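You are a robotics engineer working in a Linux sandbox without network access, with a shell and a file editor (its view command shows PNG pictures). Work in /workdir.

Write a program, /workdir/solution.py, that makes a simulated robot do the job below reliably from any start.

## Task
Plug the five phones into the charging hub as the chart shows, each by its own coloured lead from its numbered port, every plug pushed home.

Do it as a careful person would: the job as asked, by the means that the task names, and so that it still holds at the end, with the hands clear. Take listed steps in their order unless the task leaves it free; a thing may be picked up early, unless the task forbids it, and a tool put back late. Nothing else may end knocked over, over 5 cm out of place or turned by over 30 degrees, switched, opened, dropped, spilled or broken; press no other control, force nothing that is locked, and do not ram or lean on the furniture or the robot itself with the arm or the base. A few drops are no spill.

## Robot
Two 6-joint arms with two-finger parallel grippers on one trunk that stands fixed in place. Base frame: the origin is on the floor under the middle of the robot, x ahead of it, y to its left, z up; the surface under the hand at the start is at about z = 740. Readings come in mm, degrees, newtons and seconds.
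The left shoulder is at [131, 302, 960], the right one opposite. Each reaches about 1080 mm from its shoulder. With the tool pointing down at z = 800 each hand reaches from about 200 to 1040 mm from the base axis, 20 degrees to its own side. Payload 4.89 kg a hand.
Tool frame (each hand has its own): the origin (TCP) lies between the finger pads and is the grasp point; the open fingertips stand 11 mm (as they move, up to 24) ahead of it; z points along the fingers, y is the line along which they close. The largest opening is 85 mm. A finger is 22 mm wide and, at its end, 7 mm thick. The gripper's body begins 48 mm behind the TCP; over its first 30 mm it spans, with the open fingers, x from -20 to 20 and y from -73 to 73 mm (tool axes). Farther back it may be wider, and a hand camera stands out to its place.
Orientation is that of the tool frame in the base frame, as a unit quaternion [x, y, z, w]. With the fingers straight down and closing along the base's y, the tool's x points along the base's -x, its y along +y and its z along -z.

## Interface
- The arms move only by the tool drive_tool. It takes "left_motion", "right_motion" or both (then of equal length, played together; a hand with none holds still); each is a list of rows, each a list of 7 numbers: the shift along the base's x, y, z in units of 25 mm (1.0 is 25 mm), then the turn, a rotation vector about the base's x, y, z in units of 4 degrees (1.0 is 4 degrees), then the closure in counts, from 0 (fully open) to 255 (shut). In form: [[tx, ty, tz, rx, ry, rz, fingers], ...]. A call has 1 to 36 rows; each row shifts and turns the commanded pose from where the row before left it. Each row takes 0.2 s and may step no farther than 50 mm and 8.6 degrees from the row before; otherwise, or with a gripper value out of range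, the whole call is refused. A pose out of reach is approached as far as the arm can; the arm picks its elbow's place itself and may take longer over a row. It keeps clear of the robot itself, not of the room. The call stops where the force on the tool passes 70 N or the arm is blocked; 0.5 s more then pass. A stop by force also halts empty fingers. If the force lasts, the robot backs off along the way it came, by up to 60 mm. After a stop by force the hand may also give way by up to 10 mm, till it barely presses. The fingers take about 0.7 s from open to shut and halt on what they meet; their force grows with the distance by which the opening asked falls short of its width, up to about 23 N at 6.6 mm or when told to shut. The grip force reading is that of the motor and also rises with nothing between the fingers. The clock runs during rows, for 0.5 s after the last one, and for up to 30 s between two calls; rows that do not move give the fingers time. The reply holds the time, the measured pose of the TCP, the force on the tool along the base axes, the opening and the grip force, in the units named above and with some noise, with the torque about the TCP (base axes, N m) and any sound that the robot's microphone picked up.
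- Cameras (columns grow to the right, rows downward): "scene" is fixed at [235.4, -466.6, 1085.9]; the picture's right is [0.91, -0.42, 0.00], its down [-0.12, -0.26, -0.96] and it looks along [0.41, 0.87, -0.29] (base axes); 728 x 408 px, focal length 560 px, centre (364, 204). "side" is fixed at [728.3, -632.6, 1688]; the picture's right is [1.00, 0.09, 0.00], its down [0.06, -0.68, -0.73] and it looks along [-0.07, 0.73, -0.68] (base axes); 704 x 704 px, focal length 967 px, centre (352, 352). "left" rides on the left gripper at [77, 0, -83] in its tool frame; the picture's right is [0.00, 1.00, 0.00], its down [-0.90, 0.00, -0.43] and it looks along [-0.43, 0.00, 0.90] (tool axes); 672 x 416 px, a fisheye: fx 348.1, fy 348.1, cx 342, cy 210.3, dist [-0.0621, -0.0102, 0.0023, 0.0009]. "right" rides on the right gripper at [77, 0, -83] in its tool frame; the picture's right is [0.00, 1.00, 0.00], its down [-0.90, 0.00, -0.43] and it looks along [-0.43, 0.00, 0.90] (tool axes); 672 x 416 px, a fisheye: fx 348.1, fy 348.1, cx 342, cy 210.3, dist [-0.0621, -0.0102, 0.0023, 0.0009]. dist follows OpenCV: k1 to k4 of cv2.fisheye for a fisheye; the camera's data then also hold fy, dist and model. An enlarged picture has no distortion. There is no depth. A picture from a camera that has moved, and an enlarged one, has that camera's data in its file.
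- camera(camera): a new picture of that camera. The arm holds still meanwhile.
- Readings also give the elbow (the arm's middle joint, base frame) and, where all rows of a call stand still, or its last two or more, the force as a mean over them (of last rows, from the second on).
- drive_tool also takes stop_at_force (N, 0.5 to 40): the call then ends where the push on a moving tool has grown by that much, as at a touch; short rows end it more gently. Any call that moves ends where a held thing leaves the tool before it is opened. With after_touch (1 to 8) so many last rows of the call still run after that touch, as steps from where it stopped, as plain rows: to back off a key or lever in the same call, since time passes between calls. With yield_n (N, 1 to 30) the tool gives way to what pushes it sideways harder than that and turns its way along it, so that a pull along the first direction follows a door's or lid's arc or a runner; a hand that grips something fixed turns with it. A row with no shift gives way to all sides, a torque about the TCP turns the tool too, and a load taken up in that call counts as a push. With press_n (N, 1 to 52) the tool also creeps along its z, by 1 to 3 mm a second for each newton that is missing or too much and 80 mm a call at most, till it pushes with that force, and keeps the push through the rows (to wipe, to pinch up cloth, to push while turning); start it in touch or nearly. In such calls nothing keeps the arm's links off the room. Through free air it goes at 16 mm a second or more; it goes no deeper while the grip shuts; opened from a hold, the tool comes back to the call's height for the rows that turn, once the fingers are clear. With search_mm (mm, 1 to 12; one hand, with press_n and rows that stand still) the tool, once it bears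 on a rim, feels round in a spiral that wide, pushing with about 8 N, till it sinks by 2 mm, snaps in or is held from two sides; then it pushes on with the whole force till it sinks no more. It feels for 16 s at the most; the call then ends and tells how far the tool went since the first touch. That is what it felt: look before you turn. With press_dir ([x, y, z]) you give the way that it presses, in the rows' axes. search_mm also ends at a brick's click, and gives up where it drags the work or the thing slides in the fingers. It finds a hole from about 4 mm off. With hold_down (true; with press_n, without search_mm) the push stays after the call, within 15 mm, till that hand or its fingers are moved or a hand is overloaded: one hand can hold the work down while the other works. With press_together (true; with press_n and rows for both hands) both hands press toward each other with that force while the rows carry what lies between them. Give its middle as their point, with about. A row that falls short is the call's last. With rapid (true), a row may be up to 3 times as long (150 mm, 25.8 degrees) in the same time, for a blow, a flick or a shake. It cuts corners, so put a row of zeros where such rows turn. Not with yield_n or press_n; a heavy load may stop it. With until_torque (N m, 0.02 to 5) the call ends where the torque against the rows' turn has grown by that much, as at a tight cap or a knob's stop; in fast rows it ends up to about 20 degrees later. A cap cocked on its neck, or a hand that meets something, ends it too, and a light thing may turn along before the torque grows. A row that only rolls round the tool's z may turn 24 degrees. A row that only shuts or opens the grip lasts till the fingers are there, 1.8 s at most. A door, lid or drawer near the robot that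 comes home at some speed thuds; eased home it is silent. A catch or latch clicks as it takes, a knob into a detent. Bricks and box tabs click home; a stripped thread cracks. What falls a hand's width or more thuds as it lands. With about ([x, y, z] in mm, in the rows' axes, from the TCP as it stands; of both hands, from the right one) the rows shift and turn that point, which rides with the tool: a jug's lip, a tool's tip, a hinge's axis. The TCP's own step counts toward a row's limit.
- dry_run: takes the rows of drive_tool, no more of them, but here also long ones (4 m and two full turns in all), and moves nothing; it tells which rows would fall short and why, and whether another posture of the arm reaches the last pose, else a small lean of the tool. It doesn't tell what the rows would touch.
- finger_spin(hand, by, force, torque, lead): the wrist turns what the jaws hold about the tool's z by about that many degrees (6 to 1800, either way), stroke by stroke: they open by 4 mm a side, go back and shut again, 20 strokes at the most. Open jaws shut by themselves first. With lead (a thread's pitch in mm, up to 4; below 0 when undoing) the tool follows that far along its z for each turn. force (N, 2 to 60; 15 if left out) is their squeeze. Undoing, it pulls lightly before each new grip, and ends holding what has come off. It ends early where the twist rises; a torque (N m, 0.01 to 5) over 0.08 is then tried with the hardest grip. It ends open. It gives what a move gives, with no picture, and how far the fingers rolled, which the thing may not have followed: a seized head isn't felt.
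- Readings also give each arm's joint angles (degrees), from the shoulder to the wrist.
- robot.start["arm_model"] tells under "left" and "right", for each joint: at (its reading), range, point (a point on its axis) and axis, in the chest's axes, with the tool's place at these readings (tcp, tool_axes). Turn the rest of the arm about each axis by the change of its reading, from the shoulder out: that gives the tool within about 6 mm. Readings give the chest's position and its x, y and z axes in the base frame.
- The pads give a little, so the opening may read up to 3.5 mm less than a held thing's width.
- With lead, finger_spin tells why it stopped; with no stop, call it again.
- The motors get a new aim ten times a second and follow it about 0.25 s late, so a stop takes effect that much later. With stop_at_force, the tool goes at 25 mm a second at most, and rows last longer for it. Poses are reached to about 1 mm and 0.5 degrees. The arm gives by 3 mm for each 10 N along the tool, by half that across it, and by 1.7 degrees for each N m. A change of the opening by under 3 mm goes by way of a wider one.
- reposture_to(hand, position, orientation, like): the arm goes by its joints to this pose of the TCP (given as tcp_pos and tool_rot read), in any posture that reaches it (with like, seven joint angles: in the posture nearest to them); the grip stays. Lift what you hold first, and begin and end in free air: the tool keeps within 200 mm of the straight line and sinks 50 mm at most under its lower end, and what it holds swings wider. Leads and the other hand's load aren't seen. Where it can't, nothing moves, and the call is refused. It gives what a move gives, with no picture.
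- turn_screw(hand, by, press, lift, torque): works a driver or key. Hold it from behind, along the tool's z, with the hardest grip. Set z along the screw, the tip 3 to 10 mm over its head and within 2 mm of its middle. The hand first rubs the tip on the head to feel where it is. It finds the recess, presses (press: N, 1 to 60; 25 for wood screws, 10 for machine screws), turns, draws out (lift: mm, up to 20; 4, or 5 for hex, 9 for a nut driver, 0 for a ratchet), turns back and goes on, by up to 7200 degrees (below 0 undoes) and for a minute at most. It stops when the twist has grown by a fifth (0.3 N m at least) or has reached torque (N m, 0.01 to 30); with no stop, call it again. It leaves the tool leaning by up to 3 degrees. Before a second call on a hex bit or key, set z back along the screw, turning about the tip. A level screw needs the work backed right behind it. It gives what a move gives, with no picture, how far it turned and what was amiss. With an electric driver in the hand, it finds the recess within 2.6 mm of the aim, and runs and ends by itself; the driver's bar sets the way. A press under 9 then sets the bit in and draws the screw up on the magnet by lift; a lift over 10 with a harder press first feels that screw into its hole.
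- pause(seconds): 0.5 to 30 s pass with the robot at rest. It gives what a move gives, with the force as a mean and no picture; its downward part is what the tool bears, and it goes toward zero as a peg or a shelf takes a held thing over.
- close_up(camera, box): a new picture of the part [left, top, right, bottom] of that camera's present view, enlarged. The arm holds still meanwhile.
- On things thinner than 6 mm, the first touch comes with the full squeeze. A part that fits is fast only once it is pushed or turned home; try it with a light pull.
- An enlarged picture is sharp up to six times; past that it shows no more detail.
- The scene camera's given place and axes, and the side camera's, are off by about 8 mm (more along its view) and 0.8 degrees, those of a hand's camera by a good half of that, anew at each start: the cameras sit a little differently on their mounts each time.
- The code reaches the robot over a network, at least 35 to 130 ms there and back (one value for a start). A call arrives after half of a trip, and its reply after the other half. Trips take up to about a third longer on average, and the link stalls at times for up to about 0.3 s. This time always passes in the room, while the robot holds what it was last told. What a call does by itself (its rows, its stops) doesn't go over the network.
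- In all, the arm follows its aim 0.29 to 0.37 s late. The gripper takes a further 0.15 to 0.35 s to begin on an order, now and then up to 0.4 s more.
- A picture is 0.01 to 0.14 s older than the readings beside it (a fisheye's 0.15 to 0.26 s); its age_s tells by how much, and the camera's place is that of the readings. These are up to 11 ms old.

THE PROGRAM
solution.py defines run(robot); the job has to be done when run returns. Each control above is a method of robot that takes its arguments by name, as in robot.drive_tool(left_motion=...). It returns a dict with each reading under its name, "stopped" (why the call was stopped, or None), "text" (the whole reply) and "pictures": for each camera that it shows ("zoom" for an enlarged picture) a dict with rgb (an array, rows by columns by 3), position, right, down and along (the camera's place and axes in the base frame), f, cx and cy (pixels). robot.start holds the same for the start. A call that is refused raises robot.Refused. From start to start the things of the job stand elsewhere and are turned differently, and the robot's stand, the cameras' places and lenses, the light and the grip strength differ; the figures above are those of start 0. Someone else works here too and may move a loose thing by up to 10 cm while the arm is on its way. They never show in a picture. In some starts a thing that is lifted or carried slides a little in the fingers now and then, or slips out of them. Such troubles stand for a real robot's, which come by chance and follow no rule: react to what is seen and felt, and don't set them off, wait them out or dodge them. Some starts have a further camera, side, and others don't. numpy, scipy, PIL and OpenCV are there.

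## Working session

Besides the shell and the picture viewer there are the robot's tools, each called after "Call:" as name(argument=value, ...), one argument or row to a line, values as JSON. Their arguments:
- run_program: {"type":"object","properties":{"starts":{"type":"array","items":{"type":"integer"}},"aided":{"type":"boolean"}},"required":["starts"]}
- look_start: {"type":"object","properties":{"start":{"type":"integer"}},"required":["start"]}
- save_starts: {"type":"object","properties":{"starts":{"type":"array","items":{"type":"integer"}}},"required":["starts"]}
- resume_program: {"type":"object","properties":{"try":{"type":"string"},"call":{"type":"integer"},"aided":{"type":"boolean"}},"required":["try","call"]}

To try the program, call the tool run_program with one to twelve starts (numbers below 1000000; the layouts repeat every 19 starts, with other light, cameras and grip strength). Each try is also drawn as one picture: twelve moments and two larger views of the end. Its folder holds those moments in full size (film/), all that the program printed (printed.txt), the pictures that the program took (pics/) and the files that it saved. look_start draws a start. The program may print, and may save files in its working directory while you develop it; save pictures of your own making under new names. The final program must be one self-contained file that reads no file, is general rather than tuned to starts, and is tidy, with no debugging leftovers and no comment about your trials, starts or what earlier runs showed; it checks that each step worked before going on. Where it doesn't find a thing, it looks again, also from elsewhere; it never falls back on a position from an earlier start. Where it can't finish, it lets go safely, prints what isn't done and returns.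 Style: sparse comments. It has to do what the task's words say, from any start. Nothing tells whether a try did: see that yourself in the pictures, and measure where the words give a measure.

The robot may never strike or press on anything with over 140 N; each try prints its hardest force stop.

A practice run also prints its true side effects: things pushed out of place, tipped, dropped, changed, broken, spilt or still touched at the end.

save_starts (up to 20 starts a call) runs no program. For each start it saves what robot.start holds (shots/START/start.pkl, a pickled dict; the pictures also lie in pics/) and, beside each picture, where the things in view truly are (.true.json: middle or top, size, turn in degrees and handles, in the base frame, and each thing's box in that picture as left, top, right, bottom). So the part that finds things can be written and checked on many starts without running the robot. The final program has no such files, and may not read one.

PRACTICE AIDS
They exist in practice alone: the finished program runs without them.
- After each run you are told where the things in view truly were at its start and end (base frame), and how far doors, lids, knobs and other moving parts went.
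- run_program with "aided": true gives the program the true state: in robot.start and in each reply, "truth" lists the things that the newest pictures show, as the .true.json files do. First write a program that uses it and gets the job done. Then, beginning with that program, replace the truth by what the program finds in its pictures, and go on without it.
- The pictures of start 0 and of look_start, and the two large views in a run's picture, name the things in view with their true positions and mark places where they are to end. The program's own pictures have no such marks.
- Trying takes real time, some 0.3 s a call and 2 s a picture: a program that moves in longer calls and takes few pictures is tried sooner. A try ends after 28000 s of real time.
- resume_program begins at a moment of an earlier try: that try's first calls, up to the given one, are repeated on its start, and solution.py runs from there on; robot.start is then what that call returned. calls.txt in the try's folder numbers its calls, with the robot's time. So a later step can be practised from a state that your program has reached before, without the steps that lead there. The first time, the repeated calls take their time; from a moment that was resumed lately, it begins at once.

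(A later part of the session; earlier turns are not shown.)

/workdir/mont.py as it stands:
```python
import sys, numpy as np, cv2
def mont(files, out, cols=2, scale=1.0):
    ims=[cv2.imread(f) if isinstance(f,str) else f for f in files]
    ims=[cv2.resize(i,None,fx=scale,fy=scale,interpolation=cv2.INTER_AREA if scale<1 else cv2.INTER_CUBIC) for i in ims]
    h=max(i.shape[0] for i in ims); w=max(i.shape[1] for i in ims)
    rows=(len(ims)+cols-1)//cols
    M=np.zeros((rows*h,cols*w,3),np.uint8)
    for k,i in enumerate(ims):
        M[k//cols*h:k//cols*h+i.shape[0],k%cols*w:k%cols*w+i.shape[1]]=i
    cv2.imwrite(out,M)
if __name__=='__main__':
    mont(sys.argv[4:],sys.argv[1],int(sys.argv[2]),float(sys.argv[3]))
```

View /workdir/v/a.png

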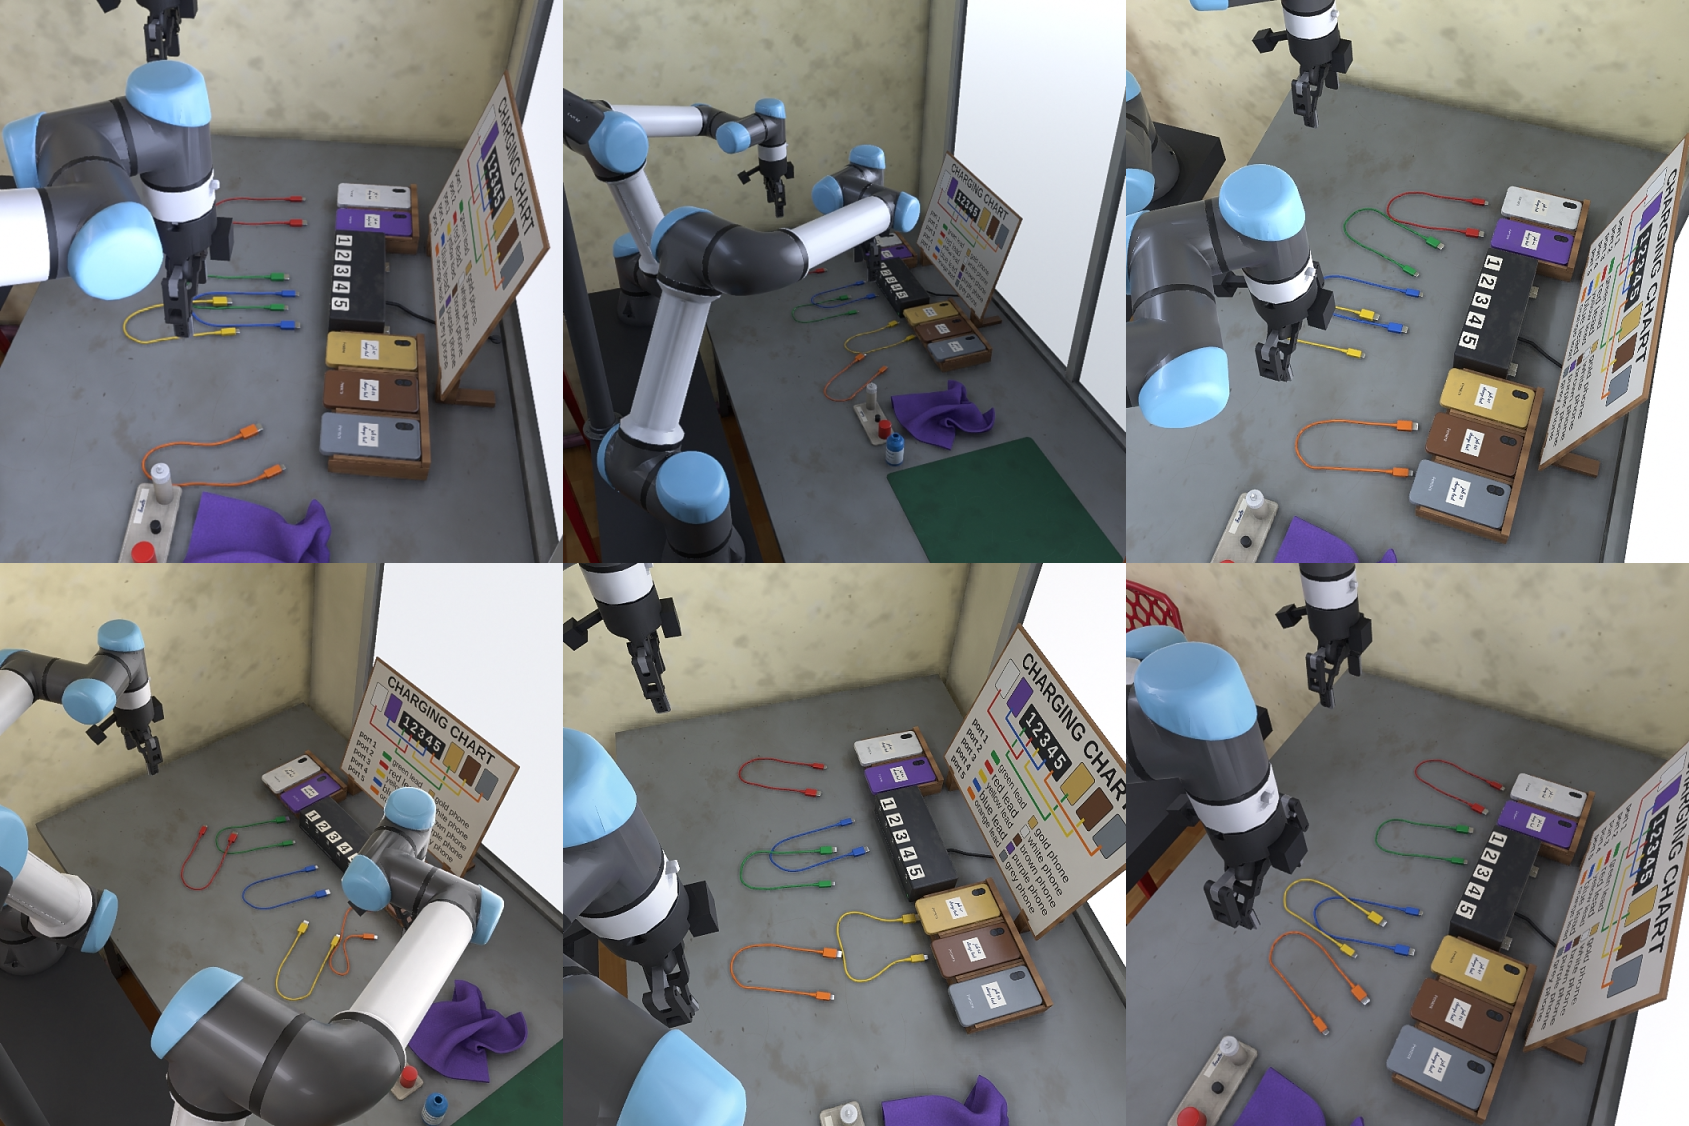

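View /workdir/v/b.png

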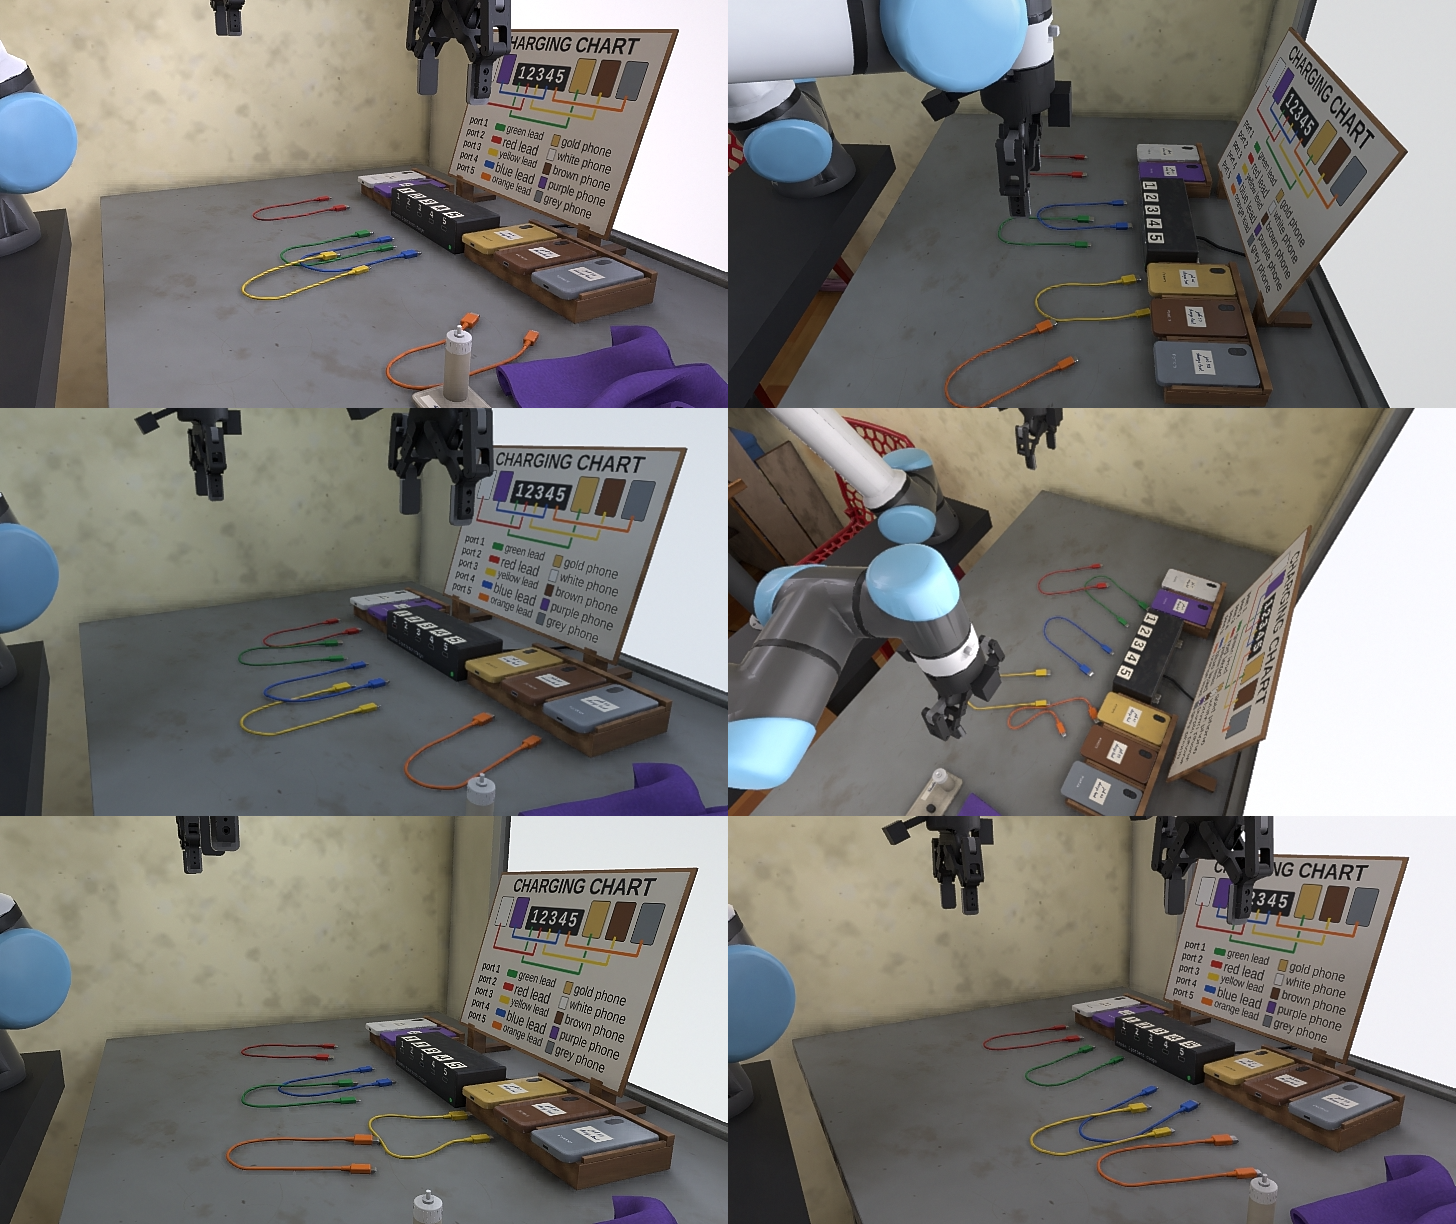

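```bash
cd /workdir; python3 mont.py v/a.png 3 0.8 shots/{6,7,8,9,10,11}/pics/000_side.png
python3 mont.py v/b.png 3 0.8 shots/{12,13,14,15,16,17,18}/pics/000_side.png
python3 mont.py v/c.png 3 0.85 shots/{6,7,8,9,10,11,12,13,14,15,16,17}/pics/000_scene.png
python3 -c "
import pickle,json
for i in range(19):
    T={}
    for c in ['scene','side','left','right']:
        for t in json.load(open(f'shots/{i}/pics/000_{c}.true.json'))['things']: T[t['name']]=t
    print(i)
    for n,t in T.items():
        if 'lead' not in n: print('   ',n,t['centre'],t.get('yaw'),t.get('tilt'),t.get('foot_top_z'))
"
```

```text
0
    wide red plug [648.0, 531.0, 744.0] -85.0 90 [740.0, 748.0]
    narrow red plug [640.0, 606.0, 744.0] -85.0 90 [740.0, 748.0]
    wide green plug [627.0, 375.0, 744.0] -86.0 90 [740.0, 748.0]
    narrow green plug [634.0, 299.0, 744.0] -86.0 90 [740.0, 748.0]
    wide blue plug [656.0, 259.0, 744.0] -86.0 90 [740.0, 748.0]
    narrow blue plug [650.0, 335.0, 744.0] -86.0 90 [740.0, 748.0]
    wide yellow plug [535.0, 303.0, 745.0] -78.0 84 [739.0, 752.0]
    narrow yellow plug [558.0, 235.0, 744.0] -78.0 90 [740.0, 748.0]
    wide orange plug [619.0, 39.0, 744.0] -56.0 90 [740.0, 748.0]
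    narrow orange plug [660.0, -25.0, 744.0] -56.0 90 [740.0, 748.0]
    spray pump [520.0, -80.0, 784.0] -90.0 0 [748.0, 821.0]
1
    wide red plug [587.0, 535.0, 744.0] -91.0 90 [740.0, 748.0]
    narrow red plug [587.0, 611.0, 744.0] -91.0 90 [740.0, 748.0]
    wide green plug [608.0, 376.0, 744.0] -91.0 90 [740.0, 748.0]
    narrow green plug [606.0, 300.0, 744.0] -90.0 90 [740.0, 748.0]
    wide blue plug [685.0, 358.0, 744.0] -85.0 90 [740.0, 748.0]
    narrow blue plug [678.0, 433.0, 744.0] -85.0 90 [740.0, 748.0]
    wide yellow plug [695.0, 213.0, 744.0] -74.0 90 [740.0, 748.0]
    narrow yellow plug [715.0, 139.0, 744.0] -74.0 90 [740.0, 748.0]
    wide orange plug [558.0, 105.0, 744.0] -59.0 90 [740.0, 748.0]
    narrow orange plug [596.0, 40.0, 744.0] -59.0 90 [740.0, 748.0]
    spray pump [520.0, -80.0, 784.0] -90.0 0 [748.0, 821.0]
2
    wide red plug [683.0, 517.0, 744.0] -84.0 90 [740.0, 748.0]
    narrow red plug [673.0, 592.0, 744.0] -84.0 90 [740.0, 748.0]
    wide green plug [619.0, 474.0, 744.0] -107.0 90 [740.0, 748.0]
    narrow green plug [596.0, 402.0, 744.0] -107.0 90 [740.0, 748.0]
    wide blue plug [610.0, 280.0, 744.0] -85.0 90 [740.0, 748.0]
    narrow blue plug [615.0, 357.0, 744.0] -86.0 90 [740.0, 748.0]
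    wide yellow plug [555.0, 290.0, 744.0] -89.0 90 [740.0, 748.0]
    narrow yellow plug [558.0, 213.0, 744.0] -88.0 90 [740.0, 748.0]
    wide orange plug [680.0, 114.0, 744.0] -77.0 90 [740.0, 748.0]
    narrow orange plug [696.0, 40.0, 744.0] -77.0 90 [740.0, 748.0]
    spray pump [520.0, -80.0, 784.0] -90.0 0 [748.0, 821.0]
3
    wide red plug [573.0, 464.0, 745.0] -53.0 88 [740.0, 749.0]
    narrow red plug [527.0, 524.0, 744.0] -53.0 90 [740.0, 748.0]
    wide green plug [700.0, 448.0, 744.0] -113.0 90 [740.0, 748.0]
    narrow green plug [670.0, 378.0, 744.0] -113.0 90 [740.0, 748.0]
    wide blue plug [645.0, 213.0, 744.0] -108.0 90 [740.0, 748.0]
    narrow blue plug [668.0, 286.0, 744.0] -108.0 90 [740.0, 748.0]
    wide yellow plug [558.0, 161.0, 744.0] -61.0 90 [740.0, 748.0]
    narrow yellow plug [594.0, 94.0, 744.0] -61.0 90 [740.0, 748.0]
    wide orange plug [709.0, 123.0, 744.0] -130.0 90 [740.0, 748.0]
    narrow orange plug [660.0, 65.0, 744.0] -130.0 90 [740.0, 748.0]
    spray pump [520.0, -130.0, 784.0] -90.0 0 [748.0, 821.0]
4
    wide red plug [607.0, 534.0, 744.0] -116.0 90 [740.0, 748.0]
    narrow red plug [639.0, 603.0, 744.0] -116.0 90 [740.0, 748.0]
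    wide green plug [603.0, 385.0, 744.0] -101.0 90 [740.0, 749.0]
    narrow green plug [581.0, 312.0, 744.0] -102.0 90 [740.0, 748.0]
    wide blue plug [664.0, 365.0, 744.0] -86.0 90 [740.0, 748.0]
    narrow blue plug [658.0, 441.0, 744.0] -86.0 90 [740.0, 748.0]
    wide yellow plug [713.0, 202.0, 744.0] -98.0 90 [740.0, 748.0]
    narrow yellow plug [701.0, 127.0, 744.0] -98.0 90 [740.0, 748.0]
    wide orange plug [557.0, 177.0, 744.0] -113.0 90 [740.0, 748.0]
    narrow orange plug [526.0, 107.0, 744.0] -113.0 90 [740.0, 748.0]
    spray pump [520.0, -80.0, 784.0] -90.0 0 [748.0, 821.0]
5
    wide red plug [673.0, 523.0, 744.0] -100.0 90 [740.0, 748.0]
    narrow red plug [684.0, 598.0, 744.0] -100.0 90 [740.0, 748.0]
    wide green plug [664.0, 460.0, 744.0] -76.0 90 [740.0, 748.0]
    narrow green plug [681.0, 386.0, 744.0] -76.0 90 [740.0, 748.0]
    wide blue plug [664.0, 178.0, 744.0] -79.0 90 [740.0, 748.0]
    narrow blue plug [648.0, 252.0, 744.0] -79.0 90 [740.0, 748.0]
    wide yellow plug [597.0, 213.0, 745.0] -100.0 88 [740.0, 750.0]
    narrow yellow plug [580.0, 140.0, 744.0] -101.0 90 [740.0, 748.0]
    wide orange plug [634.0, 82.0, 744.0] -114.0 90 [740.0, 748.0]
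    narrow orange plug [601.0, 13.0, 744.0] -114.0 90 [740.0, 748.0]
    spray pump [520.0, -80.0, 784.0] -90.0 0 [748.0, 821.0]
6
    wide red plug [578.0, 529.0, 745.0] -100.0 88 [740.0, 750.0]
    narrow red plug [590.0, 603.0, 744.0] -99.0 90 [740.0, 748.0]
    wide green plug [663.0, 520.0, 744.0] -127.0 90 [740.0, 748.0]
    narrow green plug [614.0, 461.0, 744.0] -125.0 90 [740.0, 748.0]
    wide blue plug [681.0, 312.0, 744.0] -84.0 90 [740.0, 748.0]
    narrow blue plug [672.0, 388.0, 744.0] -84.0 90 [740.0, 748.0]
    wide yellow plug [703.0, 194.0, 744.0] -120.0 90 [740.0, 748.0]
    narrow yellow plug [664.0, 128.0, 744.0] -120.0 90 [740.0, 748.0]
    wide orange plug [555.0, 102.0, 744.0] -99.0 90 [740.0, 748.0]
    narrow orange plug [542.0, 27.0, 744.0] -99.0 90 [740.0, 748.0]
    spray pump [520.0, -80.0, 784.0] -90.0 0 [748.0, 821.0]
7
    wide red plug [774.0, 620.0, 744.0] -88.0 90 [740.0, 748.0]
    narrow red plug [770.0, 696.0, 744.0] -88.0 90 [740.0, 748.0]
    wide green plug [679.0, 506.0, 744.0] -61.0 90 [740.0, 748.0]
    narrow green plug [712.0, 439.0, 744.0] -63.0 88 [740.0, 749.0]
    wide blue plug [721.0, 308.0, 744.0] -84.0 90 [740.0, 748.0]
    narrow blue plug [710.0, 382.0, 744.0] -83.0 90 [740.0, 748.0]
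    wide yellow plug [810.0, 214.0, 744.0] -88.0 90 [740.0, 748.0]
    narrow yellow plug [811.0, 138.0, 744.0] -88.0 90 [740.0, 748.0]
    wide orange plug [711.0, 109.0, 744.0] -58.0 90 [740.0, 748.0]
    narrow orange plug [750.0, 44.0, 744.0] -58.0 90 [740.0, 748.0]
    spray pump [620.0, -30.0, 784.0] -90.0 0 [748.0, 821.0]
8
    wide red plug [642.0, 480.0, 744.0] -94.0 90 [740.0, 748.0]
    narrow red plug [646.0, 556.0, 744.0] -94.0 90 [740.0, 748.0]
    wide green plug [747.0, 435.0, 744.0] -95.0 90 [740.0, 748.0]
    narrow green plug [739.0, 360.0, 744.0] -95.0 90 [740.0, 748.0]
    wide blue plug [761.0, 319.0, 744.0] -92.0 89 [740.0, 749.0]
    narrow blue plug [763.0, 395.0, 744.0] -93.0 90 [740.0, 748.0]
    wide yellow plug [801.0, 263.0, 744.0] -125.0 90 [740.0, 748.0]
    narrow yellow plug [757.0, 201.0, 744.0] -125.0 90 [740.0, 748.0]
    wide orange plug [671.0, 150.0, 744.0] -74.0 90 [740.0, 748.0]
    narrow orange plug [691.0, 77.0, 744.0] -74.0 90 [740.0, 748.0]
    spray pump [620.0, -30.0, 784.0] -90.0 0 [748.0, 821.0]
9
    wide red plug [739.0, 511.0, 744.0] -76.0 90 [740.0, 748.0]
    narrow red plug [719.0, 585.0, 744.0] -76.0 90 [740.0, 748.0]
    wide green plug [639.0, 437.0, 744.0] -90.0 90 [740.0, 748.0]
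    narrow green plug [638.0, 361.0, 744.0] -90.0 90 [740.0, 748.0]
    wide blue plug [722.0, 176.0, 744.0] -99.0 90 [740.0, 748.0]
    narrow blue plug [733.0, 252.0, 744.0] -99.0 90 [740.0, 748.0]
    wide yellow plug [585.0, 311.0, 744.0] -74.0 90 [740.0, 748.0]
    narrow yellow plug [604.0, 238.0, 744.0] -74.0 88 [740.0, 749.0]
    wide orange plug [707.0, 76.0, 744.0] -92.0 90 [740.0, 748.0]
    narrow orange plug [704.0, 0.0, 744.0] -92.0 90 [740.0, 748.0]
    spray pump [570.0, -80.0, 784.0] -90.0 0 [748.0, 821.0]
10
    wide red plug [702.0, 583.0, 744.0] -107.0 90 [740.0, 748.0]
    narrow red plug [724.0, 656.0, 744.0] -107.0 90 [740.0, 748.0]
    wide green plug [598.0, 444.0, 744.0] -111.0 90 [740.0, 748.0]
    narrow green plug [570.0, 373.0, 744.0] -111.0 90 [740.0, 748.0]
    wide blue plug [682.0, 180.0, 744.0] -81.0 90 [740.0, 748.0]
    narrow blue plug [669.0, 255.0, 744.0] -81.0 90 [740.0, 748.0]
    wide yellow plug [634.0, 310.0, 744.0] -108.0 90 [740.0, 748.0]
    narrow yellow plug [609.0, 238.0, 744.0] -108.0 90 [740.0, 748.0]
    wide orange plug [536.0, 165.0, 744.0] -119.0 90 [740.0, 748.0]
    narrow orange plug [497.0, 99.0, 744.0] -119.0 90 [740.0, 748.0]
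    spray pump [520.0, -80.0, 784.0] -90.0 0 [748.0, 821.0]
11
    wide red plug [598.0, 433.0, 744.0] -98.0 90 [740.0, 748.0]
    narrow red plug [608.0, 508.0, 744.0] -98.0 88 [740.0, 749.0]
    wide green plug [691.0, 504.0, 744.0] -106.0 90 [740.0, 748.0]
    narrow green plug [669.0, 431.0, 744.0] -106.0 90 [740.0, 748.0]
    wide blue plug [667.0, 301.0, 745.0] -56.0 88 [740.0, 750.0]
    narrow blue plug [609.0, 347.0, 744.0] -52.0 90 [740.0, 748.0]
    wide yellow plug [684.0, 239.0, 744.0] -111.0 90 [740.0, 748.0]
    narrow yellow plug [623.0, 162.0, 744.0] -109.0 90 [740.0, 748.0]
    wide orange plug [666.0, 42.0, 744.0] -123.0 90 [740.0, 748.0]
    narrow orange plug [624.0, -21.0, 744.0] -123.0 90 [740.0, 748.0]
    spray pump [520.0, -80.0, 784.0] -90.0 0 [748.0, 821.0]
12
    wide red plug [691.0, 548.0, 744.0] -111.0 90 [740.0, 748.0]
    narrow red plug [716.0, 620.0, 744.0] -111.0 90 [740.0, 748.0]
    wide green plug [588.0, 453.0, 744.0] -91.0 90 [740.0, 748.0]
    narrow green plug [584.0, 378.0, 744.0] -92.0 90 [740.0, 748.0]
    wide blue plug [622.0, 266.0, 744.0] -107.0 90 [740.0, 748.0]
    narrow blue plug [643.0, 339.0, 744.0] -107.0 90 [740.0, 748.0]
    wide yellow plug [580.0, 221.0, 744.0] -83.0 90 [740.0, 748.0]
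    narrow yellow plug [587.0, 146.0, 744.0] -83.0 90 [740.0, 748.0]
    wide orange plug [650.0, 196.0, 744.0] -76.0 90 [740.0, 748.0]
    narrow orange plug [668.0, 122.0, 744.0] -76.0 90 [740.0, 748.0]
    spray pump [520.0, -80.0, 784.0] -90.0 0 [748.0, 821.0]
13
    wide red plug [762.0, 565.0, 744.0] -62.0 90 [740.0, 748.0]
    narrow red plug [721.0, 629.0, 744.0] -62.0 90 [740.0, 748.0]
    wide green plug [723.0, 499.0, 745.0] -111.0 88 [740.0, 750.0]
    narrow green plug [695.0, 427.0, 744.0] -110.0 90 [740.0, 748.0]
    wide blue plug [716.0, 314.0, 744.0] -94.0 90 [740.0, 748.0]
    narrow blue plug [720.0, 390.0, 744.0] -94.0 90 [740.0, 748.0]
    wide yellow plug [716.0, 205.0, 744.0] -92.0 90 [740.0, 748.0]
    narrow yellow plug [712.0, 129.0, 744.0] -92.0 90 [740.0, 748.0]
    wide orange plug [583.0, 184.0, 744.0] -83.0 89 [740.0, 749.0]
    narrow orange plug [591.0, 108.0, 744.0] -83.0 90 [740.0, 748.0]
    spray pump [570.0, -80.0, 784.0] -90.0 0 [748.0, 821.0]
14
    wide red plug [584.0, 551.0, 744.0] -113.0 90 [740.0, 748.0]
    narrow red plug [613.0, 621.0, 744.0] -114.0 90 [740.0, 748.0]
    wide green plug [674.0, 509.0, 744.0] -84.0 90 [740.0, 748.0]
    narrow green plug [681.0, 433.0, 744.0] -83.0 90 [740.0, 748.0]
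    wide blue plug [666.0, 279.0, 744.0] -63.0 90 [740.0, 748.0]
    narrow blue plug [631.0, 347.0, 744.0] -63.0 90 [740.0, 748.0]
    wide yellow plug [648.0, 202.0, 744.0] -73.0 90 [740.0, 748.0]
    narrow yellow plug [669.0, 129.0, 744.0] -73.0 90 [740.0, 748.0]
    wide orange plug [572.0, 101.0, 744.0] -89.0 90 [740.0, 748.0]
    narrow orange plug [573.0, 25.0, 744.0] -89.0 90 [740.0, 748.0]
    spray pump [520.0, -80.0, 784.0] -90.0 0 [748.0, 821.0]
15
    wide red plug [690.0, 592.0, 744.0] -67.0 90 [740.0, 748.0]
    narrow red plug [657.0, 660.0, 744.0] -65.0 90 [740.0, 748.0]
    wide green plug [674.0, 500.0, 744.0] -115.0 90 [740.0, 748.0]
    narrow green plug [654.0, 430.0, 744.0] -117.0 90 [740.0, 748.0]
    wide blue plug [620.0, 294.0, 744.0] -80.0 90 [740.0, 748.0]
    narrow blue plug [605.0, 369.0, 744.0] -80.0 90 [740.0, 748.0]
    wide yellow plug [626.0, 225.0, 744.0] -89.0 90 [740.0, 748.0]
    narrow yellow plug [626.0, 149.0, 744.0] -89.0 90 [740.0, 748.0]
    wide orange plug [532.0, 182.0, 745.0] -68.0 87 [740.0, 750.0]
    narrow orange plug [560.0, 111.0, 744.0] -68.0 90 [740.0, 748.0]
    spray pump [520.0, -80.0, 784.0] -90.0 0 [748.0, 821.0]
16
    wide red plug [686.0, 514.0, 744.0] -89.0 90 [740.0, 748.0]
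    narrow red plug [683.0, 590.0, 744.0] -88.0 90 [740.0, 748.0]
    wide green plug [675.0, 553.0, 744.0] -82.0 90 [740.0, 748.0]
    narrow green plug [681.0, 477.0, 744.0] -82.0 90 [740.0, 748.0]
    wide blue plug [653.0, 176.0, 744.0] -92.0 90 [740.0, 748.0]
    narrow blue plug [654.0, 252.0, 744.0] -92.0 90 [740.0, 748.0]
    wide yellow plug [658.0, 213.0, 744.0] -92.0 90 [740.0, 748.0]
    narrow yellow plug [655.0, 137.0, 744.0] -92.0 90 [740.0, 748.0]
    wide orange plug [669.0, 37.0, 744.0] -96.0 90 [740.0, 748.0]
    narrow orange plug [659.0, -39.0, 744.0] -96.0 90 [740.0, 748.0]
    spray pump [520.0, -80.0, 784.0] -90.0 0 [748.0, 821.0]
17
    wide red plug [617.0, 547.0, 744.0] -96.0 90 [740.0, 748.0]
    narrow red plug [624.0, 623.0, 744.0] -96.0 90 [740.0, 748.0]
    wide green plug [596.0, 397.0, 744.0] -98.0 90 [740.0, 748.0]
    narrow green plug [577.0, 319.0, 744.0] -97.0 88 [740.0, 749.0]
    wide blue plug [654.0, 301.0, 744.0] -95.0 90 [740.0, 748.0]
    narrow blue plug [663.0, 377.0, 744.0] -96.0 90 [740.0, 748.0]
    wide yellow plug [593.0, 209.0, 744.0] -80.0 90 [740.0, 748.0]
    narrow yellow plug [606.0, 134.0, 744.0] -80.0 90 [740.0, 748.0]
    wide orange plug [641.0, 52.0, 744.0] -101.0 90 [740.0, 748.0]
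    narrow orange plug [625.0, -23.0, 744.0] -101.0 90 [740.0, 748.0]
    spray pump [520.0, -80.0, 784.0] -90.0 0 [748.0, 821.0]
18
    wide red plug [792.0, 520.0, 744.0] -72.0 90 [740.0, 748.0]
    narrow red plug [768.0, 592.0, 744.0] -72.0 90 [740.0, 748.0]
    wide green plug [715.0, 382.0, 744.0] -110.0 90 [740.0, 748.0]
    narrow green plug [688.0, 311.0, 744.0] -110.0 90 [740.0, 748.0]
    wide blue plug [781.0, 302.0, 744.0] -93.0 90 [740.0, 748.0]
    narrow blue plug [784.0, 378.0, 744.0] -93.0 90 [740.0, 748.0]
    wide yellow plug [773.0, 216.0, 744.0] -77.0 90 [740.0, 748.0]
    narrow yellow plug [789.0, 142.0, 744.0] -77.0 90 [740.0, 748.0]
    wide orange plug [747.0, 36.0, 744.0] -78.0 90 [740.0, 748.0]
    narrow orange plug [762.0, -38.0, 744.0] -78.0 90 [740.0, 748.0]
    spray pump [620.0, -80.0, 784.0] -90.0 0 [748.0, 821.0]
```

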